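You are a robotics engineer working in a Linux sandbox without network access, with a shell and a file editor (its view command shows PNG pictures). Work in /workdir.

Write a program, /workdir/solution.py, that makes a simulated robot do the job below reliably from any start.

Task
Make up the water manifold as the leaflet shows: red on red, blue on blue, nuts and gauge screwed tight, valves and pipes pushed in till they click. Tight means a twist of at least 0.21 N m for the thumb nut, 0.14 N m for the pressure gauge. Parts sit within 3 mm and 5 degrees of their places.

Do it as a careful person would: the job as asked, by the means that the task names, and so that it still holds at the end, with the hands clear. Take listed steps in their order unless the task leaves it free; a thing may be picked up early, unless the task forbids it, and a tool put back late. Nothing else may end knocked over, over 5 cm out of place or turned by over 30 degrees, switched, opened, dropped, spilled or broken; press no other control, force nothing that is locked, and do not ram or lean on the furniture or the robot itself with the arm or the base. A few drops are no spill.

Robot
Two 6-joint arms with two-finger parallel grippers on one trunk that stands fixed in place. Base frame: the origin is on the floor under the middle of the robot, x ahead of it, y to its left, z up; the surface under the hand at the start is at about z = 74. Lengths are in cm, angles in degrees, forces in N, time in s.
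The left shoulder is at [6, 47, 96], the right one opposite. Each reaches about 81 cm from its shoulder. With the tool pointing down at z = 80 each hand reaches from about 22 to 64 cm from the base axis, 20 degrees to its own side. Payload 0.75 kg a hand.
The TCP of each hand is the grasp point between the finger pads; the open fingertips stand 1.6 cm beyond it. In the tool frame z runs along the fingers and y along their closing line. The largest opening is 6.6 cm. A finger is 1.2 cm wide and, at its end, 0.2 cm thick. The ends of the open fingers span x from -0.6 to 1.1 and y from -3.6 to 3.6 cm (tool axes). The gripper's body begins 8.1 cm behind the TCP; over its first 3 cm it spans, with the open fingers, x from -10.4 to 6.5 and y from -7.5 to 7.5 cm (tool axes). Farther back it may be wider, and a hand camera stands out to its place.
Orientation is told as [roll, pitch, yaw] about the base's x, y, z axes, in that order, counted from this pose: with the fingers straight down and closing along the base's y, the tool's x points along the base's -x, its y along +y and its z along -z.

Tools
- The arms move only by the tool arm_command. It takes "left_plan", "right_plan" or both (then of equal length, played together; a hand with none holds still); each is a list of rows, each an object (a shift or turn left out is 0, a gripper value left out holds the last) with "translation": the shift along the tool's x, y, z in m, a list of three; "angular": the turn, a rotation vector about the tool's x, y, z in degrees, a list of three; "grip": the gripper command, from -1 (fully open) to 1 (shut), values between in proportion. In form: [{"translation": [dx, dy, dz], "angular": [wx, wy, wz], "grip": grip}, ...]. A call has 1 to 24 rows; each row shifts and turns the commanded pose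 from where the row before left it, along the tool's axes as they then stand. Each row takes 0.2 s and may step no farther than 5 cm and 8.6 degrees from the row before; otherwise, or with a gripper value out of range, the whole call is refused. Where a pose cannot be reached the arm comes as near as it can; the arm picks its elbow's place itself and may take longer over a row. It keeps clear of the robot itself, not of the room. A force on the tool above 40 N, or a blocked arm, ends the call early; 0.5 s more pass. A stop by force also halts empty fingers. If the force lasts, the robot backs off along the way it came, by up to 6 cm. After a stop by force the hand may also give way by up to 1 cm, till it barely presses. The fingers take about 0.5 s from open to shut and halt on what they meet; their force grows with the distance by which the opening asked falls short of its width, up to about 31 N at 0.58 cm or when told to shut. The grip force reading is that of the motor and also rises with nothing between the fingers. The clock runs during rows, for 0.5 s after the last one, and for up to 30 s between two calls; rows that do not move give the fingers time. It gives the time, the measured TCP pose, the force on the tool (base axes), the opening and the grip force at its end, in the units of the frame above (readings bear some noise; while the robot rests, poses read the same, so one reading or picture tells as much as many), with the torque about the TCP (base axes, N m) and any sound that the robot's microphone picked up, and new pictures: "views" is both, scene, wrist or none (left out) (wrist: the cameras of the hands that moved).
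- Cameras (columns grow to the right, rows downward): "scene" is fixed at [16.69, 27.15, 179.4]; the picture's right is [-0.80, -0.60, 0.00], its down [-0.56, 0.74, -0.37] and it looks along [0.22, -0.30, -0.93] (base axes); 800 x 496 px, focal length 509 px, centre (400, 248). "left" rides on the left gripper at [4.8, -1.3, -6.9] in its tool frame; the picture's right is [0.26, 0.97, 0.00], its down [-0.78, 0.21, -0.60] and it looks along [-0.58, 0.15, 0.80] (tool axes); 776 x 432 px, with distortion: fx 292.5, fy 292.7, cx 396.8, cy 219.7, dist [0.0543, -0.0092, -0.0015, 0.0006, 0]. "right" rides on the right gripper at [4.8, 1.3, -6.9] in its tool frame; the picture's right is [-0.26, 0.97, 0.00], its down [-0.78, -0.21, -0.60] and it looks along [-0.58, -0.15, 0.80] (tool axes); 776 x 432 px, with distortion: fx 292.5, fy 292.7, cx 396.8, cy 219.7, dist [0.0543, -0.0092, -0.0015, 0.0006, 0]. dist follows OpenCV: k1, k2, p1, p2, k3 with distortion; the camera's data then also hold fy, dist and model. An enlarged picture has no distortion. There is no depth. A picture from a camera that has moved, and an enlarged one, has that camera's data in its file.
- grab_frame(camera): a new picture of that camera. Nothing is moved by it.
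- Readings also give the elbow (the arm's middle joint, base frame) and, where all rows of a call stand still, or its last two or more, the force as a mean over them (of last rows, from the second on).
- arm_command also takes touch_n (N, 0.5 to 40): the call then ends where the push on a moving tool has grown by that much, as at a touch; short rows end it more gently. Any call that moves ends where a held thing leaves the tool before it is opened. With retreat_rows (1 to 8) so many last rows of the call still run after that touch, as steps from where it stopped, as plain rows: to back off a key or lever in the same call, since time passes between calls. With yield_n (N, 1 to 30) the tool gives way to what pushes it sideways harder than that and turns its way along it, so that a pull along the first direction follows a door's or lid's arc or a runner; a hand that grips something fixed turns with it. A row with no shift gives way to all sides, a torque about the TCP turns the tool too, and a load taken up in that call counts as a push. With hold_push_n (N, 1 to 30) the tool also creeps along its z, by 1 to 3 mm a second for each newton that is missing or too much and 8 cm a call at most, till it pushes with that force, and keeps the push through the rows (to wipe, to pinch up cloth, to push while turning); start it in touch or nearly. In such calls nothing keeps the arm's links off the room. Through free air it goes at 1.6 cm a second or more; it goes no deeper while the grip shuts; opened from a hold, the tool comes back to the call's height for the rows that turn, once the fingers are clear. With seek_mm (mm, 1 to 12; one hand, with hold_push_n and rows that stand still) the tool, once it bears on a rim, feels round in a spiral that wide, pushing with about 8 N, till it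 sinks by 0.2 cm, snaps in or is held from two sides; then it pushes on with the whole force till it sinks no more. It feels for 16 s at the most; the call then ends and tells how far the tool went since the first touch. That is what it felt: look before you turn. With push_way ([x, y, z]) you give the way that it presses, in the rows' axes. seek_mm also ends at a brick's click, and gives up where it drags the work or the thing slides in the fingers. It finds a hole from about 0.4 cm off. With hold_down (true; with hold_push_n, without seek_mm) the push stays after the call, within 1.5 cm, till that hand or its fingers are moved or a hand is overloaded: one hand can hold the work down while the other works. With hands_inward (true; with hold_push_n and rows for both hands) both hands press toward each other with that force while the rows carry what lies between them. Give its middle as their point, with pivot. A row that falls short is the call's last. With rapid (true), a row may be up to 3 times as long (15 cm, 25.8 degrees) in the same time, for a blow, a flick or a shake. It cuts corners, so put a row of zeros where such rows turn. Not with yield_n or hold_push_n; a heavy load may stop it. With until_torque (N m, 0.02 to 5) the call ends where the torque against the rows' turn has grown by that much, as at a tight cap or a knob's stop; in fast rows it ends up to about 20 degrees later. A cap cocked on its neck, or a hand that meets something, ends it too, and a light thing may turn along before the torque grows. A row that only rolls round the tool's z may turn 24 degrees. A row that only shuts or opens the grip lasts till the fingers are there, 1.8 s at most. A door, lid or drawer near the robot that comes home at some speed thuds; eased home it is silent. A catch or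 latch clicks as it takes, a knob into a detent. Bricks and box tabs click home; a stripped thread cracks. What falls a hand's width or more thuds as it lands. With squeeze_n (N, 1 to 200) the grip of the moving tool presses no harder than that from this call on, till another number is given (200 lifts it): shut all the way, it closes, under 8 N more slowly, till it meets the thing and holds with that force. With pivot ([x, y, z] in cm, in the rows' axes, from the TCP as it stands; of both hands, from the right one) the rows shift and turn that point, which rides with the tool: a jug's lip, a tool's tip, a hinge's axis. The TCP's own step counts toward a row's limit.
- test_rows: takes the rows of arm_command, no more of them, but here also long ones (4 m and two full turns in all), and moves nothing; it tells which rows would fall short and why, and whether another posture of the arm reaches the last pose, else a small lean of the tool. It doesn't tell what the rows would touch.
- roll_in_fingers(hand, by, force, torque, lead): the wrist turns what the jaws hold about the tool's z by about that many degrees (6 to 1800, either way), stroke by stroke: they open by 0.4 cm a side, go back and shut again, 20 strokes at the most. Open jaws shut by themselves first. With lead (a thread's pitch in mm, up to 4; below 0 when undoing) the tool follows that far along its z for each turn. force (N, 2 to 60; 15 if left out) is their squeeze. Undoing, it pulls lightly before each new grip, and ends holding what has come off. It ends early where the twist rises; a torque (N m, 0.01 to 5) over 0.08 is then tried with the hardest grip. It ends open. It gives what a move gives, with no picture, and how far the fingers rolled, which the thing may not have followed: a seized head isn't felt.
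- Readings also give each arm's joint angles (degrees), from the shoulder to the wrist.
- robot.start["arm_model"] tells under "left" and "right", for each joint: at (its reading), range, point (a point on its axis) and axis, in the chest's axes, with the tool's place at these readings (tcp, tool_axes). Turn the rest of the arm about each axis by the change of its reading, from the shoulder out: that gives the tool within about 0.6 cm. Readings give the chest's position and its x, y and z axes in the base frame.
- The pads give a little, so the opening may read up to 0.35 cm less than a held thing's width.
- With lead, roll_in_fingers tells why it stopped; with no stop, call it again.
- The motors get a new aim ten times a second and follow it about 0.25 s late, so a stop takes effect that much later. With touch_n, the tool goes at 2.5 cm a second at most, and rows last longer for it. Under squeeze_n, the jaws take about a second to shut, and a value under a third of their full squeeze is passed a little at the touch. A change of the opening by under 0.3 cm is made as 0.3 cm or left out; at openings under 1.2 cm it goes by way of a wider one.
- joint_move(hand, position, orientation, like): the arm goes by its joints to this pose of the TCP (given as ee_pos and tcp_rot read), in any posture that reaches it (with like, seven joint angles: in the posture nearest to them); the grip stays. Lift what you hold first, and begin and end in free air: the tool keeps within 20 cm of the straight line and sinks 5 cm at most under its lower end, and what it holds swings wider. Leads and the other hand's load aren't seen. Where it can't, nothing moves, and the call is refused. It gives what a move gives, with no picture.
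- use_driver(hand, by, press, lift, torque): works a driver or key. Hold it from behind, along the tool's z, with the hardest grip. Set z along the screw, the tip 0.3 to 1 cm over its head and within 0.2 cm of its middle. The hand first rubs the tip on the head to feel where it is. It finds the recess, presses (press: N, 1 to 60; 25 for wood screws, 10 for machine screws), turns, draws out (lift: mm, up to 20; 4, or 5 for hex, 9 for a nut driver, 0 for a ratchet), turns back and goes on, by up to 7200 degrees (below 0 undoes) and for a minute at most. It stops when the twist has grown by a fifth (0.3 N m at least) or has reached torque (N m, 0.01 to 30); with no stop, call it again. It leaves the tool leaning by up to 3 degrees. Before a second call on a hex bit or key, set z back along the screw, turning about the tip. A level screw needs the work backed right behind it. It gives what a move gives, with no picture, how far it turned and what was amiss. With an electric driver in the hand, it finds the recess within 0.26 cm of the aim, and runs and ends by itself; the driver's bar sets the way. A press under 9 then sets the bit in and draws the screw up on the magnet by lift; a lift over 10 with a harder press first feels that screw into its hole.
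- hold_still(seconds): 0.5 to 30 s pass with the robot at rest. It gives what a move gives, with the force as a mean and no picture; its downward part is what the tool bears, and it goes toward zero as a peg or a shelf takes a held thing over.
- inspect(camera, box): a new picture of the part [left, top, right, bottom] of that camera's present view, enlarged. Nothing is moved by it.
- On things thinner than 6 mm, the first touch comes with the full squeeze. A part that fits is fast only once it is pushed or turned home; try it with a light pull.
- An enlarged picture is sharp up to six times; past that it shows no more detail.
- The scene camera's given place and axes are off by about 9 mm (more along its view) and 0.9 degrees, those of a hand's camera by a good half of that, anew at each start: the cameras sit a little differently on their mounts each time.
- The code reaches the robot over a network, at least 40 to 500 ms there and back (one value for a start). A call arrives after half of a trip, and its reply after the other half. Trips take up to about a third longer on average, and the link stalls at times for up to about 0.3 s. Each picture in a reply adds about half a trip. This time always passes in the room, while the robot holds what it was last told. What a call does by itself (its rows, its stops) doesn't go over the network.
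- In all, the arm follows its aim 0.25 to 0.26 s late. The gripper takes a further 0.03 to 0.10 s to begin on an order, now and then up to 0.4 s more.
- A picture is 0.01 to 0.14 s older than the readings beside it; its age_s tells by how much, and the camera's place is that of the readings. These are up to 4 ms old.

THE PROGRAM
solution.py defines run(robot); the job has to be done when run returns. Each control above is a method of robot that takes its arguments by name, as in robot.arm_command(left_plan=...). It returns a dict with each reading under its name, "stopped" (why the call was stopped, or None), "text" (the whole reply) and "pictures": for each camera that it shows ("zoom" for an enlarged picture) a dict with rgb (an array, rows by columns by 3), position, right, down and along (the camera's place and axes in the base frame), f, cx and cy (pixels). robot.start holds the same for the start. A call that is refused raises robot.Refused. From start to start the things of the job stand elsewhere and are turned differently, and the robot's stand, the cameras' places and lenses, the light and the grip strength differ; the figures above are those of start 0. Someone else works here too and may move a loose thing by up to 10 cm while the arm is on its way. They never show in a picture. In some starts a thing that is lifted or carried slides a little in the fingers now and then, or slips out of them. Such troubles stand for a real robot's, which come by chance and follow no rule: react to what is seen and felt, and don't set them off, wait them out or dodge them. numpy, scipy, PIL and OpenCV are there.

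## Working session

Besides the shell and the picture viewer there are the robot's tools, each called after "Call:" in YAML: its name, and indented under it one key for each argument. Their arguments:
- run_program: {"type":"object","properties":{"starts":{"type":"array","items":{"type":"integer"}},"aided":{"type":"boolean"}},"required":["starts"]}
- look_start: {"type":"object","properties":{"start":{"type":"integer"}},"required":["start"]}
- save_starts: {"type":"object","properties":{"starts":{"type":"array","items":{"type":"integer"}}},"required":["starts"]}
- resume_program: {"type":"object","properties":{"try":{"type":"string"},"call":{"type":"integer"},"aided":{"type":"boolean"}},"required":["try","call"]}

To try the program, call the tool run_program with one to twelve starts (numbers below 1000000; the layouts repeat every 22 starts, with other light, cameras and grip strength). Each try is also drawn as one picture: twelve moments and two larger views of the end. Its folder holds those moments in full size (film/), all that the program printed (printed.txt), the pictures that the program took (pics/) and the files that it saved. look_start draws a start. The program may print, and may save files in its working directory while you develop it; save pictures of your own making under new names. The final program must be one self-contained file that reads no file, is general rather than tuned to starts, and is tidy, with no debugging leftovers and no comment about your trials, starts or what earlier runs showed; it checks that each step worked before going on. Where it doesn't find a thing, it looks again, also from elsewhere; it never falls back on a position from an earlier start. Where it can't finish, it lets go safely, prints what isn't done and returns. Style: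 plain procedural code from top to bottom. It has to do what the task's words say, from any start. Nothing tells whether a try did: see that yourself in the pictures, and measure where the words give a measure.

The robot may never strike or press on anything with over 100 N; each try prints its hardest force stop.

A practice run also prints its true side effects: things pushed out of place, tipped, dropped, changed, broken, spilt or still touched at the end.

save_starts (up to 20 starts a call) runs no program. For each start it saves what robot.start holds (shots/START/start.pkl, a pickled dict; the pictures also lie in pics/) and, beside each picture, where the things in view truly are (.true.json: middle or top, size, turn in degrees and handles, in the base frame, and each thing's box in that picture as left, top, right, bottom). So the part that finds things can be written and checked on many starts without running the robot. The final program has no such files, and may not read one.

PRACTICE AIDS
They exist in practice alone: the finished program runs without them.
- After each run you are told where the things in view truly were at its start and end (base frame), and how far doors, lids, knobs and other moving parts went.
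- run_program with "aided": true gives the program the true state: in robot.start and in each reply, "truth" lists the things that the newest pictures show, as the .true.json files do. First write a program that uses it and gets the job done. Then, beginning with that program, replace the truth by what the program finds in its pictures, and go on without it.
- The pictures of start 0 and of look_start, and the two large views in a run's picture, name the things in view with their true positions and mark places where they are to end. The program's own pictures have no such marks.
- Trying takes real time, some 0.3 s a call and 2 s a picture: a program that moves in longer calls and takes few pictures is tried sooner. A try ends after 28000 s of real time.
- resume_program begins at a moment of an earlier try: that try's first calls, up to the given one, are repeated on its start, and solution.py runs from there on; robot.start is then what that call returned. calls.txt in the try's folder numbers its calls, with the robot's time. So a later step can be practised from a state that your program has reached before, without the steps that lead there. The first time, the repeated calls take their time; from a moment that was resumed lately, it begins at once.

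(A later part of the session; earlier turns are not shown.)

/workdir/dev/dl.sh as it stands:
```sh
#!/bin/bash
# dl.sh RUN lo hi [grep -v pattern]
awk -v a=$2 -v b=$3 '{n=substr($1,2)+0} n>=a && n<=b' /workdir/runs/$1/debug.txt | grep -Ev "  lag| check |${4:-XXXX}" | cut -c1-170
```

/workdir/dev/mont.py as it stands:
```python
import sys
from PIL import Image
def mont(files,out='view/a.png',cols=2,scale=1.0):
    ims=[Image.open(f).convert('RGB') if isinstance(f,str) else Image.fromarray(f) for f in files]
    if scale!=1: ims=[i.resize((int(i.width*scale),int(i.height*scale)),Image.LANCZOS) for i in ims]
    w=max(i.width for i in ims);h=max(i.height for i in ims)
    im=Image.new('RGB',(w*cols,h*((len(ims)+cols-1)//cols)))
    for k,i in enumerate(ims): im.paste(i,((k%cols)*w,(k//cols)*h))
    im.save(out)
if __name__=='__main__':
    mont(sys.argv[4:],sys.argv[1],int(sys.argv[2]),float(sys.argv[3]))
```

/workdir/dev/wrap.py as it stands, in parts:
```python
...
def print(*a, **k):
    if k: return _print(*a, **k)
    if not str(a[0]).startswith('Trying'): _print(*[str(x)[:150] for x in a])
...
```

View /workdir/view/a.png

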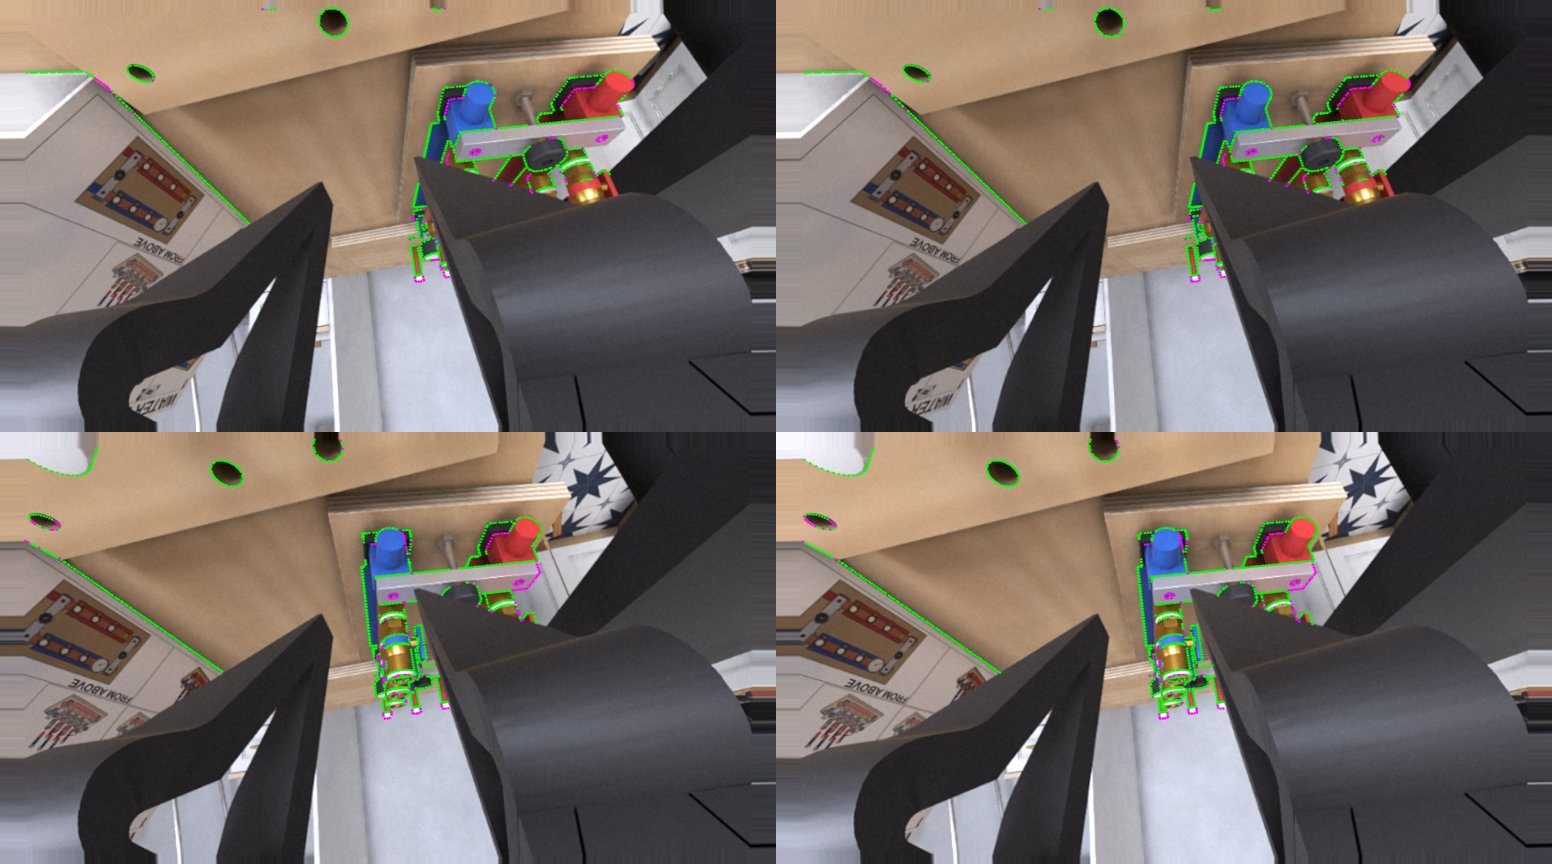

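```bash
cd /workdir && cat src/i_plan.py
```

```text
# ---------------------------------------------------------------- planning grasps and hand-overs

LEAST_REACH_LEFT, RISE, NARROWING, REGRASP_COST, MAKESHIFT_COST = 2.6, 4.0, 0.7, 14.0, 25.0
LEANS = (-90, -75, -60, -50, -40, -30, -20, -10, 0, 10, 20, 30, 40, 50, 60, 75, 90)
FULL_TURN = range(0, 360, 15)
# For each kind: its width between the fingers, how much wider they open, and the axis about which it is round or long.
GRIP = {'valve': (2.45, 1.4, Z), 'pipe': (1.5, 1.7, Z), 'nut': (3.1, 1.4, Z), 'gauge': (4.9, 1.5, Z),
        'header': (2.4, 2.6, X), 'bar': (2.4, 1.4, Y), 'board': (3.04, 1.4, Z)}
# For a round part that stands on its rim: its thickness, and the radius and height at which its faces are held.
FACES = {'nut': (1.7, 0.4, 0.85), 'gauge': (2.15, 2.0, 3.25)}


def width_for(kind, holds):
    """A part's width between the fingers, for tool poses in its frame."""
    if kind in FACES:
        return np.where(np.abs(holds[..., 2, 1]) > 0.7, FACES[kind][0], GRIP[kind][0])
    if kind != 'valve':
        return np.full(holds.shape[:-2], GRIP[kind][0])
    height = (holds @ np.r_[PAD, 1])[..., 2]
    return np.select([height < 2, (height < 6) & (np.abs(holds[..., 1, 1]) > 0.79)], [1.5, 3.62], GRIP[kind][0])


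def opening_for(kind, holds):
    return width_for(kind, holds) + GRIP[kind][1]


def pinch(point, azimuth, lean, roll=0):
    """The tool's pose, in a part's frame, in which the pads meet at this point."""
    return pose(point, turn(Z * azimuth) @ turn(X * roll) @ tool_rotation(0, lean)) @ pose(-PAD)


def closes_freely(shape, tool, width):
    """Whether nothing that sticks out of the part gets between the fingers."""
    x, y, z = apply(inverse(tool), shape.edges[:, :3]).T
    x0, x1, inner, _ = finger_section(z)
    between = (z < 1.85) & (x > x0 - 0.25) & (x < x1 + 0.25) & (np.abs(y) < OPEN / 2)
    return not (between & (np.abs(y) > width / 2 + inner + 0.15)).any()


def makeshift_ways(heights, azimuths):
    """Holds with the very tips, from the side or from the foot, for a part that lies far off or near to something."""
    return [((0, 0, z) - short * pinch((0, 0, z), azimuth, lean)[:3, 2], azimuth, lean, 0, MAKESHIFT_COST + 20 * short)
            for z in heights for azimuth in azimuths for short in (0.25, 0.55)
            for lean in (*range(-150, -60, 20), *range(70, 160, 20), 180)]


def valve_ways():
    """A valve is held beside its handle or across it, and best by the flats of its socket."""
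    beside = [((0, 0, z), azimuth, lean, 0, (lean / 25) ** 2 + (z < 6) / 2 + (azimuth % 45 == 0))
              for z in (5.9, 6.8) for azimuth in np.arange(0, 360, 22.5) for lean in LEANS[1:-1] if abs(wrap(azimuth, 180)) > 40]
    beside = [way for way in beside if closes_freely(shape_of('valve', RED), pinch(*way[:4]), GRIP['valve'][0] + 0.1)]
    across = [(turn(Z * (side + off)) @ (-0.25 * np.sign(lean), (-0.6, 0.6)[side > 0], 4.7), side + off, lean, 0,
               (lean / 35) ** 2 + (off / 15) ** 2 + 1 if abs(lean) <= 90 else MAKESHIFT_COST)
              for side in (0, 180) for off in range(-30, 31, 10) for lean in (-135, -110, *LEANS, 110, 135)]
    return beside + across + makeshift_ways((0.9, 7.1), FULL_TURN)


def end_on_cost(kind, colour, tool):
    """The hand camera can't tell the tilt of a long part that it sees end-on."""
    aside = angle_between(apply(tool, CAMERA) - Z * shape_of(kind, colour).high[2], Z)
    return (max(34 - aside, 0) / {'pipe': 9, 'valve': 13}.get(kind, np.inf)) ** 2


@cache
def grasps_of(kind, colour):
    """The ways to hold a part: tool poses in its frame with their costs, and the turns that leave the part the same."""
    spins = [np.eye(4)]
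    if kind == 'header':
        ways = [((0.3, 0, 2.5), azimuth, lean, roll, (lean / 30) ** 2 + (roll / 25) ** 2)
                for azimuth in (0, 180) for lean in LEANS[3:-3] for roll in range(-30, 31, 10)]
        ways += [((PORT_X[1], 0, 5.0), azimuth, lean, 0, 50) for azimuth in (90, 270) for lean in LEANS[2:-2]]
    elif kind == 'bar':
        spins.append(flat_pose(0, 0, 0, 180))
        ways = [((0, y, 1.15 + abs(roll) / 40), 90, lean, roll, (lean / 30) ** 2 + abs(y) / 2 + (roll / 4) ** 2)
                for y in (-3, 0, 3) for lean in LEANS[3:-3] for roll in (-14, -7, 0, 7, 14)]
    elif kind == 'board':
        ways = [((x, y, BOARD_HEIGHT + 1.2), azimuth, lean, 0, (lean / 15) ** 2) for x in (-STUD_X, STUD_X)
                for y in (-ROW_Y, ROW_Y) for azimuth in (90, 270) for lean in LEANS[4:-4]]
    elif kind == 'valve':
        ways = valve_ways()
    else:
        spins = [flat_pose(0, 0, 0, azimuth) for azimuth in FULL_TURN]
        heights = {'pipe': (6.0, 7.4), 'nut': (1.35,), 'gauge': (3.2,)}[kind]
        ways = [((0, 0, z), 0, lean, 0, (lean / 25) ** 2 + (z > 7)) for z in heights for lean in LEANS]
        ways += [((0, 0, heights[0]), 0, lean, 0, 15) for lean in (-3, 3)] * (kind in TIGHT) + makeshift_ways((heights[0] - 0.3,), (0,))
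        ways = [way for way in ways if closes_freely(shape_of(kind, colour), pinch(*way[:4]), GRIP[kind][0] + 0.1)]
        ways += [((0, -side * FACES[kind][1], FACES[kind][2]), 0, 0, side * 90, 2 * MAKESHIFT_COST) for side in (-1, 1) if kind in FACES]
    tools = np.array([pinch(*way[:4]) for way in ways])
    costs = [way[4] + end_on_cost(kind, colour, tool) for way, tool in zip(ways, tools)]
    return Record(tools=tools, costs=np.array(costs), spins=np.array(spins))


def posture_costs(arm, tools):
    """How awkward each of these tool poses is for the arm; infinite where it can't get there."""
    joints, left = true_joints(arm, tools)
    joints = joints - arm.errors[OFFSETS]
    inside = np.minimum(joints - JOINT_LOW, JOINT_HIGH - joints).min(-1)
    cost = (np.maximum(6.5 - left, 0) / 1.6) ** 2 + (np.maximum(28 - joints[..., 4], 0) / 7) ** 2
    cost += (np.maximum(25 - inside, 0) / 15) ** 2 + (np.maximum(left - 25, 0) / 6) ** 2
    beside = stand_clearance(arm, tools)
    cost += np.maximum(4.5 - beside, 0) ** 2 + (np.maximum(LEAST_REACH_LEFT + 0.8 - left, 0) / 0.25) ** 2
    cost += np.maximum(7 - inside, 0) ** 2
    return np.where((inside > 2.5) & (joints[..., 4] > 10) & (left > LEAST_REACH_LEFT) & (beside > 1.5), cost, np.inf), joints


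def can_reach(arm, tool):
    return np.isfinite(posture_costs(arm, tool[None])[0][0])


def reach_costs(arm, tools):
    """The cost of coming down to each of these tool poses from above; it is higher where something went wrong before."""
    (low, low_joints), (high, high_joints) = posture_costs(arm, tools), posture_costs(arm, pose(Z * RISE) @ tools)
    camera_rise = tools[..., 2, :3] @ arm.mount[:3, 2]
    cost = (low + high) / 2 + (np.maximum(camera_rise + 0.6, 0) / 0.3) ** 2
    for failed in arm.failures:
        cost += 8 * ((norm((tools - failed)[..., :3, 3], axis=-1) < 2.5) & (norm((tools - failed)[..., :3, :3], axis=(-2, -1)) < 0.45))
    return np.where(np.abs(high_joints - low_joints).max(-1) < 45, cost, np.inf)


@cache
def room_of_part(kind, colour, up):
    """A room with nothing but the part, afloat, with this direction of its own upward; and the part's pose in it."""
    at = pose(Z * (TABLE + 16), Rotation.align_vectors([Z], [up])[0].as_matrix())
    return make_room([make_thing(kind, colour, at)]), at


def own_clearance(part, at, holds):
    """The gap between a part at this pose and the open hand, at each of these tool poses in its frame."""
    room, afloat = room_of_part(part.kind, part.colour, tuple(at[2, :3].round(1)))
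    return hand_clearance(room, afloat @ holds, opening_for(part.kind, holds))


def grasp_costs(room, arm, part, at, tools):
    """The cost of taking or leaving the part, at this pose, with each of the tool poses given in its frame.

    A grasp that is only clear with the fingers less open and a little higher costs much more.
    """
    costs = reach_costs(arm, at @ tools)
    reached = np.isfinite(costs)
    if room is not None and reached.any():
        holds = tools[reached]
        openings, own_gaps = opening_for(part.kind, holds), 3 * own_clearance(part, at, holds)
        gaps = np.minimum(arm_clearance(room, arm, at @ holds, openings), own_gaps)
        extra, tight = np.where(gaps > 0.1, 1 / np.maximum(gaps, 0.2) ** 2, np.inf), (gaps <= 0.1) & (own_gaps > 0.1)
        if tight.any():
            extra[tight] = np.where(arm_clearance(room, arm, shifted(at, Z * 0.3) @ holds[tight], openings[tight] - NARROWING) > 0.1, 45, np.inf)
        costs[reached] += extra
    return costs


def make_place(base, at, depth=0.0, cost=0.0, seat=None):
    """A place for a part: on what, where on that, and how deep it has to be lowered into it."""
    return Record(base=base, at=at, depth=depth, cost=cost, seat=seat)


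def pose_of(place):
    return place.base.pose @ place.at


def can_screw(holds):
    return holds[..., 2, 2] < -0.99


def hides_handle(holds):
    """Whether a valve's body hides its handle from the hand camera, for tool poses in the valve's frame."""
    x, y, _ = np.moveaxis(holds[..., :3, :] @ np.r_[CAMERA, 1], -1, 0)
    return y > 1.3 * np.abs(x) + 1


def place_costs(room, arm, part, place, holds):
    """The costs of the holds (tool poses in the part's frame) at a place, for each spin of the part."""
    costs = grasp_costs(room, arm, part, pose_of(place), grasps_of(part.kind, part.colour).spins[:, None] @ holds)
    if place.seat and part.kind in TIGHT:
        costs[:, ~can_screw(holds)] += np.inf if place.seat.part else REGRASP_COST
    if place.seat and part.kind == 'valve':
        costs[:, hides_handle(holds)] += REGRASP_COST * (4 if place.seat.part else 1)
    return costs


def free_holes(job, part):
    """The empty holes in the trays that can keep this part upright."""
    taken, places = np.array([thing.pose[:3, 3] for thing in without(standing(job), [part])]), []
    for tray in of_kind(job, 'tray') * (part.kind in SUNK):
        for kind, slot, hole in tray_slots(tray.colour):
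            fits = hole and (kind != 'gauge' or part.kind == 'gauge')
            if fits and norm(taken - apply(tray.pose, slot[:3, 3]), axis=1).min() > 1.5:
                depth = SUNK[part.kind] + 1.2 * (part.kind == 'gauge' != kind)
                places += [make_place(tray, flat_pose(*slot[:2, 3], TRAY_HEIGHT - depth, yaw), depth, (kind != part.kind) / 2)
                           for yaw in range(0, 360, 45 if part.kind == 'valve' else 360)]
    return places


def flat_rests(job, room, part):
    """Clear flat spots on the trays and on the table between them where the part can lie as it lay.

    A header is set upright, another part that stands on its head is mostly laid on its side, and a lying part that
    has to be stood up mostly gets its top turned toward a shoulder.
    """
    (left, right), places, random = of_kind(job, 'tray'), [], np.random.default_rng(job.doubt)
    most = 100 + 50 * job.doubt
    skin, stands_up = skin_of(part.kind, part.colour), part.kind in (*SUNK, *TIGHT) and is_lying(part)
    on_head = stands_up and is_on_head(part)
    attitude = np.eye(3) if part.kind == 'header' else turn(Y * 90) if on_head else part.attitude
    if part.kind == 'valve' and stands_up:
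        attitude = rolled_down(pose(rotation=turn(Y * np.copysign(90, -attitude[2, 0]))))[:3, :3]
    for attempt in range(40 * most):
        ends = [apply(tray.pose, (random.uniform(-14, 14), 0, 0)) for tray in (left, right)]
        spot = ends[0] + random.beta(0.45, 0.45) * (ends[1] - ends[0])
        toward = azimuth_of(job.arms[attempt % 2].shoulder - spot) - azimuth_of(attitude[:, 2])
        yaw = random.normal(toward, 30) if stands_up and attempt % 6 > 1 + 2 * on_head else random.uniform(0, 360)
        stays = on_head and attempt % 7 == 0
        at = pose(spot, turn(Z * yaw) @ (part.attitude if stays else attitude)) @ pose(-skin.mean(0))
        points = apply(at, skin)
        tops = top_at(room, points)
        lift = Z * (tops.max() - points[:, 2].min())
        if np.ptp(tops) < 0.1 and clearance(room, points + lift + Z * 0.3) > 1.2:
            base = base_under(job, spot)
            places.append(make_place(base, inverse(base.pose) @ shifted(at, lift), cost=1 + 20 * (part.kind in SUNK and (stays or not stands_up))))
            if len(places) == most:
                break
    return places


def covers(thing, point):
    local = apply(inverse(thing.pose), point)[:2]
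    return bool((local > thing.shape.low[:2]).all() and (local < thing.shape.high[:2]).all())


def base_under(job, point):
    return next((thing for thing in standing(job) if thing.kind in ('tray', 'board') and covers(thing, point)), job.things[0])


def is_lying(part):
    return part.attitude[2, 2] < 0.7


def is_on_head(part):
    return part.attitude[2, 2] < -0.7


def plan_route(job, part, goals, with_rests):
    """The cheapest way to bring a part to one of the goals, by way of rests where one grasp won't do.

    Gives the first arm and grasp, and all places with the cost that is left once the part is there.
    """
    room, grasps = room_without(job, part), grasps_of(part.kind, part.colour)
    picks = np.array([grasp_costs(room, arm, part, part.pose, grasps.spins[:, None] @ grasps.tools) for arm in job.arms])
    useful = (grasps.costs < MAKESHIFT_COST) | np.isfinite(picks).any((0, 1)) | is_on_head(part)
    holds, hold_costs = grasps.tools[useful], grasps.costs[useful] + job.doubt * job.random.random((2, useful.sum()))
    places = goals + (free_holes(job, part) + flat_rests(job, room, part) if with_rests else [])
    costs = np.array([[place_costs(room, arm, part, place, holds).min(0) for place in places] for arm in job.arms])
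    fees = np.array([place.cost + REGRASP_COST * (index >= len(goals)) for index, place in enumerate(places)])
    left = np.where(np.arange(len(places)) < len(goals), fees, np.inf)
    for _ in range(4):
        onward = (costs + left[:, None]).min(1) + hold_costs
        left[len(goals):] = ((costs + onward[:, None]).min((0, 2)) + fees)[len(goals):]
    totals = picks[..., useful] + onward[:, None]
    arm, spin, grasp = np.unravel_index(totals.argmin(), totals.shape)
    return Record(part=part, cost=totals.min(), arm=job.arms[arm], spin=grasps.spins[spin], hold=holds[grasp],
                  places=places, left=left, room=room)


def best_route(job, parts, goals):
    """The cheapest route of any of these parts."""
    routes = [plan_route(job, part, goals, False) for part in parts]
    if min(route.cost for route in routes) > 1.3 * REGRASP_COST and not parts[0].seat:
        routes = [plan_route(job, part, goals, True) for part in parts]
    route = min(routes, key=lambda route: route.cost)
    if not np.isfinite(route.cost):
        raise Setback(f'no way to carry the {name_of(route.part)} was found')
    return route


def best_place(arm, route):
    """Where to bring the part as it truly sits in the hand, or nearly so, and with which spin; None if nowhere."""
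    holds = np.array([inverse(arm.hold), route.hold])
    doubts = [0, 8 if max(np.divide(gap(*holds), (0.8, 20))) < 1 else np.inf]
    totals = np.array([(place_costs(route.room, arm, arm.held, place, holds) + doubts).min(1) + left
                       for place, left in zip(route.places, route.left)])
    if not np.isfinite(totals).any():
        return None
    place, spin = np.unravel_index(totals.argmin(), totals.shape)
    return route.places[place], grasps_of(arm.held.kind, arm.held.colour).spins[spin]


def make_seats():
    """The parts' places on the board in the leaflet's order, each with the seat under it and how deep it goes in."""
    def seat(kind, colour, x, y, z, depth, under=None):
        return Record(kind=kind, colour=colour, at=flat_pose(x, y, BOARD_HEIGHT + z), depth=depth, under=under,
                      part=None, fast=False, done=False)

    headers = {colour: seat('header', colour, 0, side * ROW_Y, 0, 0.94) for colour, side in SIDE.items()}
    clamped = STUD_TOP - BOARD_HEIGHT - BLOCK_HEIGHT
    bars = [seat('bar', None, x, 0, BLOCK_HEIGHT, clamped) for x in (-STUD_X, STUD_X)]
    nuts = [seat('nut', None, x, 0, BLOCK_HEIGHT + 1.2, clamped - 1.2) for x in (-STUD_X, STUD_X)]
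    gauge = seat('gauge', None, GAUGE_X, ROW_Y, GAUGE_PORT_TOP - 0.95, 0.95, headers[BLUE])
    valves = [seat('valve', colour, x, side * ROW_Y, PORT_TOP - SUNK['valve'], SUNK['valve'], headers[colour])
              for colour, side in SIDE.items() for x in PORT_X]
    pipes = [seat('pipe', valve.colour, *valve.at[:2, 3], PORT_TOP + VALVE_TOP - SUNK['valve'] - 2.3, 2.3, valve) for valve in valves]
    return [*headers.values(), *bars, *nuts, gauge, *valves, *pipes]


def place_of(job, seat):
    """A seat as a place on the part under it, or on the board."""
    if seat.under:
        return make_place(seat.under.part, inverse(seat.under.at) @ seat.at, seat.depth, seat=seat)
    return make_place(of_kind(job, 'board')[0], seat.at, seat.depth, seat=seat)


def open_seats(job):
    """The unfinished seats of the leaflet's current step."""
    unfinished = [seat for seat in job.seats if not seat.done]
    return [seat for seat in unfinished if seat.kind == unfinished[0].kind]


def parts_for(job, seat):
    """The parts that could go in a seat."""
    return [part for part in standing(job) if (part.kind, part.colour) == (seat.kind, seat.colour) and part.seat is None]


def part_for(job, seat):
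    """The part that suits a seat best when the like seats get theirs too."""
    seats, parts = [other for other in open_seats(job) if other.colour == seat.colour and not other.part], parts_for(job, seat)
    costs = [[min(plan_route(job, part, [place_of(job, other)], False).cost, 2 * REGRASP_COST)
              + (norm((part.pose - pose_of(place_of(job, other)))[:3, 3]) / 20) ** 2 for part in parts] for other in seats]
    return [parts[column] for row, column in zip(*linear_sum_assignment(costs)) if seats[row] is seat]
```

```bash
cd /workdir && bash dev/dl.sh 033_start62 356 410 'lag|check|settle' | cut -c1-150; bash dev/dl.sh 033_start223 142 150 'lag|check|settle' | cut -c1-150;  bash dev/dl.sh 033_start223 649 657 'lag|check|settle' | cut -c1-150; python3 dev/mont.py view/a.png 2 1 runs/033_start62/v036[23].jpg runs/033_start62/v038[56].jpg  runs/033_start223/v065[2-6].jpg
```

```text
#356 705s look 868 0.95 [ 0.03 -0.01  0.04  0.09 -0.08 -0.08]
#356 705s   focus board 454 0.95 [ 0.02 -0.02  0.   -0.    0.    0.14]
#356 705s   focus nut 83 0.99 [ 0.01 -0.05  0.23  0.04  0.08 -0.  ]
#356 705s == put nut True [ 0.04  0.01  0.23 -0.08  0.04 -0.  ]
#356 705s == route nut right 15.36 [ 64.09 -30.36  76.4 ] lean 20.00
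#362 724s   second fit 0.47 0.56
#362 724s look 318 0.47 [-0.22  0.07 -0.14 -0.03  0.27  0.13]
#362 724s   focus nut 110 0.00 [ 0.04 -0.06  0.   -0.    0.   -0.08]
#363 726s   second fit 0.56 0.56
#363 726s look 326 0.56 [-0.07  0.02  0.02 -0.03  0.1   0.04]
#363 726s   focus nut 112 0.00 [-0.02 -0.05  0.    0.    0.   -0.03]
#363 726s == SETBACK the nut is not where it was
#378 738s trial nut True None 6.22 8.72 1.00 [ 56.27 -29.16  76.4 ] [0. 0. 1.]
#378 738s == survey; lost []
#378 738s == route nut right 1.51 [ 56.27 -29.16  76.4 ] lean 0.00
#382 756s look 686 0.90 [ 0.19 -0.17 -0.03 -0.14 -0.06 -0.07]
#382 756s   focus nut 81 1.00 [-0.11  0.25  0.   -0.    0.   -0.  ]
#385 760s look 488 0.79 [ 0.03 -0.07 -0.02  0.05  0.03  0.03]
#385 760s   focus nut 72 0.12 [ 0.28 -0.58 -0.   -0.   -0.   -0.01]
#386 761s look 448 0.82 [ 0.03 -0.07  0.01  0.03  0.02 -0.05]
#386 761s   focus nut 70 0.19 [ 0.33 -1.04  0.    0.   -0.    0.1 ]
#386 761s == SETBACK the nut is not where it was
#401 776s == survey; lost ['nut']
#403 785s look 728 0.83 [ 0.03  0.1  -0.04  0.12  0.11 -0.1 ]
#403 785s trial nut True None 2.54 5.68 0.93 [ 56.75 -29.05  77.91] [0. 1. 0.]
#403 785s == route nut right 19.68 [ 56.75 -29.05  77.91] lean 50.00
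#406 801s look 1016 0.66 [ 0.18 -0.18 -0.07 -0.28 -0.21 -0.16]
#406 801s   focus nut 95 1.00 [-0.03  0.24  0.02  1.54  0.07 -3.25]
#142 309s look 1448 0.93 [ 0.   -0.   -0.01  0.09  0.12  0.04]
#142 309s   focus board 1448 0.93 [-0.03 -0.   -0.    0.   -0.   -0.19]
#142 309s   focus header 462 0.84 [ 0.01  0.03  0.07 -0.28  0.39  0.  ]
#142 309s == put blue header False [-0.02 -0.03  0.07  0.16 -0.45  0.  ]
#142 309s == route red header left 0.29 [44.84 56.29 76.4 ] lean 0.00
#148 332s   second fit 0.27 0.29
#148 332s look 625 0.27 [0. 0. 0. 0. 0. 0.]
#148 332s   focus header 458 0.00 [-0.18  0.23  0.    0.   -0.    1.1 ]
#149 334s   second fit 0.40 0.39
#149 334s look 559 0.40 [0. 0. 0. 0. 0. 0.]
#149 334s   focus header 407 0.00 [ 0.48 -2.42  0.    0.    0.   -0.16]
#149 334s == SETBACK the red header is not where it was
#655 1507s look 742 0.72 [-0.03 -0.01  0.    0.02  0.1  -0.  ]
#655 1507s   focus tray 271 0.54 [0.13 0.02 0.   0.   0.   0.22]
#655 1507s   focus valve 120 0.02 [-0.02  0.26  0.02 -0.2  -0.02  0.73]
#656 1509s look 755 0.72 [-0.01 -0.   -0.01  0.01  0.03 -0.01]
#656 1509s   focus tray 278 0.56 [-0.01 -0.    0.    0.    0.   -0.  ]
#656 1509s   focus valve 124 0.07 [-0.16  0.39  0.02  0.33 -0.29 -1.74]
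#656 1509s == SETBACK the blue valve is not where it was
```

View /workdir/view/a.png

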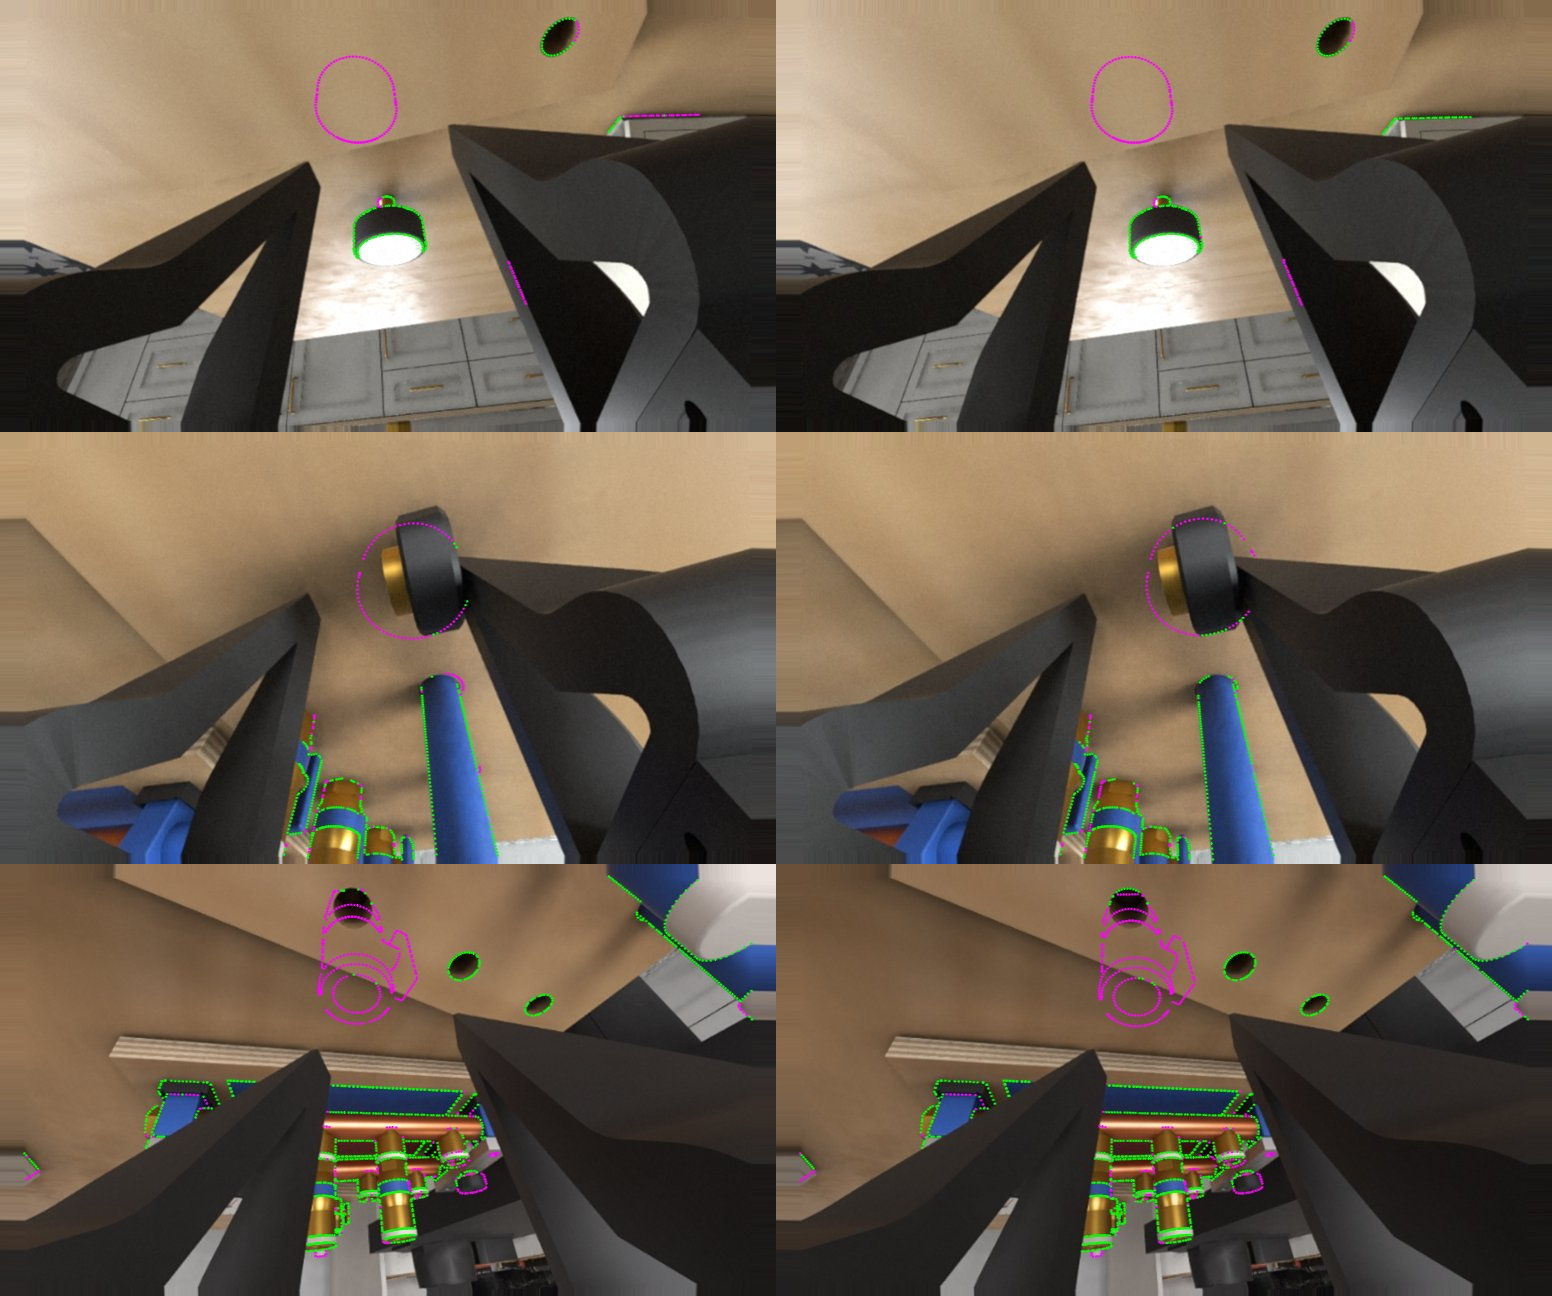

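```bash
cd /workdir && bash dev/dl.sh 033_start62 379 386 'check' | cut -c1-190; python3 - <<'EOF'
import pickle,numpy as np
log=pickle.load(open('runs/033_start62/log.pkl','rb'))
for n in range(380,387):
    a,k,r=log[n-1]; print(n,len(k.get('right_plan',[])),r['right_ee_pos'],r['right_tcp_rot'],r['right_gripper_width'],r['right_force'])
EOF
grep -h "check blue valve" runs/033_start223/debug.txt | head -12; bash dev/dl.sh 033_start62 699 760 'lag|check|settle|focus' | cut -c1-170
```

```text
#382 756s look 686 0.90 [ 0.19 -0.17 -0.03 -0.14 -0.06 -0.07]
#382 756s   focus nut 81 1.00 [-0.11  0.25  0.   -0.    0.   -0.  ]
#383 757s   settle 0.08 [ 0.01  0.05  0.03 -0.86 -0.24  0.52]
#385 760s look 488 0.79 [ 0.03 -0.07 -0.02  0.05  0.03  0.03]
#385 760s   focus nut 72 0.12 [ 0.28 -0.58 -0.   -0.   -0.   -0.01]
#386 761s look 448 0.82 [ 0.03 -0.07  0.01  0.03  0.02 -0.05]
#386 761s   focus nut 70 0.19 [ 0.33 -1.04  0.    0.   -0.    0.1 ]
#386 761s == SETBACK the nut is not where it was
380 19 [56.47, -28.93, 82.91] [-1.5, 0.2, -178.7] 5.92 [0.1, 0.3, 3.6]
381 1 [56.47, -28.9, 82.83] [-1.5, 0.2, -178.7] 4.52 [-0.3, -1.0, 3.3]
382 1 [56.47, -28.9, 82.83] [-1.5, 0.2, -178.7] 4.52 [0.7, 0.1, 3.5]
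383 3 [56.39, -28.67, 80.97] [-1.5, 0.3, -178.6] 4.52 [4.1, 0.8, 4.2]
384 5 [56.36, -28.46, 78.33] [-2.5, 0.2, -179.2] 4.52 [5.2, 1.2, 3.7]
385 1 [56.36, -28.46, 78.33] [-2.5, 0.2, -179.2] 4.52 [4.2, 1.7, 4.9]
386 1 [56.36, -28.46, 78.33] [-2.5, 0.2, -179.2] 4.52 [4.0, 0.4, 5.1]
#12 7s check blue valve 10.00 14.30 0.99
#12 7s check blue valve 0.00 0.00 0.00
#12 7s check blue valve 0.00 0.00 0.00
#108 238s check blue valve 10.82 16.47 0.96
#108 238s check blue valve 0.00 0.00 0.00
#108 238s check blue valve 0.00 0.00 0.00
#164 347s check blue valve 11.91 18.41 0.95
#164 347s check blue valve 0.00 0.00 0.00
#164 347s check blue valve 0.00 0.00 0.00
#699 1622s check blue valve -1.65 9.25 0.82
#699 1390s look 492 0.89 [ 0.07  0.   -0.02 -0.02 -0.01 -0.05]
#699 1390s == rested blue valve [ 0.06 -0.08  0.05 -0.64 -0.32  0.81]
#699 1390s == route blue valve right 5.26 [ 50.97 -22.65  74.45] lean 29.69
#702 1397s look 546 0.83 [-0.05  0.08  0.05  0.01  0.09  0.04]
#705 1402s look 588 0.83 [-0.    0.01  0.03  0.05  0.    0.  ]
#707 1404s gripped 3.71 [ 0.07  0.01 -0.05  0.14 -0.25  0.02]
#709 1407s look 229 0.84 [-0.05  0.05  0.03 -0.    0.08  0.08]
#709 1407s held 343 0.11 [-0.03  0.05  0.13 -1.57 -3.6  -0.73]
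#709 1407s held 363 0.20 [ 0.7   0.08 -0.27 -2.84  4.82 -2.68]
#709 1407s == SETBACK the blue valve is not seen in the hand
#713 1414s look 491 0.79 [ 0.03 -0.01 -0.04 -0.1   0.01  0.02]
#713 1414s held 339 0.08 [-0.03 -0.01  0.17 -0.16 -3.51  0.15]
#713 1414s held 325 0.28 [-0.04  0.15  0.91 -2.17 -7.12  2.1 ]
#713 1414s == SETBACK the blue valve is not seen in the hand
#721 1430s == arm_command stopped: stopped in row 2 (right hand): the force on the tool passed its limit at 40 N (the readings are from after the stop); the commanded pos
#722 1433s == arm_command stopped: stopped in row 8 (right hand): the force on the tool passed its limit at 47 N (the readings are from after the stop); the commanded pos
#722 1433s lower to -0.50 at 2.08 [ 0.53  0.36  2.56  1.58 -0.79 -1.81] [0. 0. 0. 0. 0. 0.]
#738 1445s == survey; lost ['blue valve']
#740 1454s look 542 0.87 [ 0.03 -0.05 -0.08  0.01  0.02 -0.04]
#740 1454s trial blue valve True None 14.44 21.50 0.79 [ 52.07 -35.31  77.64] [-0.94  0.33  0.01]
#740 1454s == route blue valve right 21.53 [ 37.98 -23.38  74.43] lean 0.99
#743 1487s look 580 0.89 [ 0.04 -0.23 -0.05  0.05 -0.18 -0.24]
#747 1492s look 586 0.84 [ 0.01 -0.09 -0.04 -0.13 -0.05 -0.05]
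#751 1497s gripped 2.49 [ 0.03  0.08  0.05  0.15 -0.2   0.07]
#753 1500s look 454 0.91 [-0.02 -0.1  -0.02  0.13 -0.1  -0.13]
#753 1500s held 250 0.82 [ 0.02 -0.22 -0.08 -1.66 -0.14  2.04]
#756 1510s look 136 0.88 [ 0.04 -0.01  0.01 -0.08  0.01  0.01]
#756 1510s held 254 0.84 [-0.04  0.01  0.1   0.57 -0.04  1.03]
#756 1510s aim 0.85
#758 1512s look 123 0.75 [-0.    0.    0.04 -0.06 -0.07  0.  ]
#758 1512s held 257 0.87 [ 0.   -0.01 -0.    0.33  0.09  0.32]
#758 1512s aim 0.15
#759 1514s look 123 0.73 [-0.    0.    0.   -0.04 -0.03 -0.  ]
#759 1514s held 257 0.85 [ 0.   -0.   -0.    0.07 -0.    0.06]
#759 1514s aim 0.45
```

```bash
cd /workdir && python3 dev/mont.py view/a.png 2 1 runs/033_start62/v0382.jpg runs/033_start62/v0385.jpg runs/033_start62/v0705.jpg runs/033_start62/v0709.jpg; python3 - <<'EOF'
import pickle,numpy as np
log=pickle.load(open('runs/033_start62/log.pkl','rb'))
for n in list(range(360,407)):
    a,k,r=log[n-1]
    t=[(x['name'],x.get('centre'),x.get('yaw')) for x in r.get('truth') or [] if 'nut' in x['name']]
    if t: print(n,t)
EOF
```

```text
360 [('thumb nut', [41.0, 13.6, 82.2], -171.0)]
361 [('thumb nut', [41.0, 13.6, 82.2], -171.0)]
362 [('thumb nut', [41.0, 13.6, 82.2], -171.0)]
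363 [('thumb nut', [41.0, 13.6, 82.2], -171.0)]
364 [('thumb nut', [41.0, 13.6, 82.2], -171.0)]
365 [('thumb nut', [41.0, 13.6, 82.2], -171.0)]
366 [('thumb nut', [41.0, 13.6, 82.2], -171.0)]
367 [('thumb nut', [41.0, 13.6, 82.2], -171.0)]
368 [('thumb nut', [41.0, 13.6, 82.2], -171.0)]
369 [('thumb nut', [41.0, 13.6, 82.2], -171.0)]
370 [('thumb nut', [41.0, 13.6, 82.2], -171.0)]
371 [('thumb nut', [41.0, 13.6, 82.2], -171.0)]
372 [('thumb nut', [41.0, 13.6, 82.2], -171.0)]
373 [('thumb nut', [41.0, 13.6, 82.2], -171.0)]
374 [('thumb nut', [41.0, 13.6, 82.2], -171.0)]
375 [('thumb nut', [41.0, 13.6, 82.2], -171.0)]
376 [('thumb nut', [41.0, 13.6, 82.2], -171.0)]
377 [('thumb nut', [41.0, 13.6, 82.2], -171.0)]
378 [('thumb nut', [41.0, 13.6, 82.2], -171.0)]
379 [('thumb nut', [41.0, 13.6, 82.2], -171.0)]
380 [('thumb nut', [41.0, 13.6, 82.2], -171.0)]
381 [('thumb nut', [41.0, 13.6, 82.2], -171.0)]
382 [('thumb nut', [41.0, 13.6, 82.2], -171.0)]
383 [('thumb nut', [41.0, 13.6, 82.2], -171.0)]
384 [('thumb nut', [41.0, 13.6, 82.2], -171.0)]
385 [('thumb nut', [41.0, 13.6, 82.2], -171.0)]
386 [('thumb nut', [41.0, 13.6, 82.2], -171.0)]
387 [('thumb nut', [41.0, 13.6, 82.2], -171.0)]
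388 [('thumb nut', [41.0, 13.6, 82.2], -171.0)]
389 [('thumb nut', [41.0, 13.6, 82.2], -171.0)]
390 [('thumb nut', [41.0, 13.6, 82.2], -171.0)]
391 [('thumb nut', [41.0, 13.6, 82.2], -171.0)]
392 [('thumb nut', [41.0, 13.6, 82.2], -171.0)]
393 [('thumb nut', [41.0, 13.6, 82.2], -171.0)]
394 [('thumb nut', [41.0, 13.6, 82.2], -171.0)]
395 [('thumb nut', [41.0, 13.6, 82.2], -171.0)]
396 [('thumb nut', [41.0, 13.6, 82.2], -171.0)]
397 [('thumb nut', [41.0, 13.6, 82.2], -171.0)]
398 [('thumb nut', [41.0, 13.6, 82.2], -171.0)]
399 [('thumb nut', [41.0, 13.6, 82.2], -171.0)]
400 [('thumb nut', [41.0, 13.6, 82.2], -171.0)]
401 [('thumb nut', [41.0, 13.6, 82.2], -171.0)]
402 [('thumb nut', [41.0, 13.6, 82.2], -171.0)]
403 [('thumb nut', [41.0, 13.6, 82.2], -171.0)]
404 [('thumb nut', [41.0, 13.6, 82.2], -171.0)]
405 [('thumb nut', [41.0, 13.6, 82.2], -171.0)]
406 [('thumb nut', [41.0, 13.6, 82.2], -171.0)]
```

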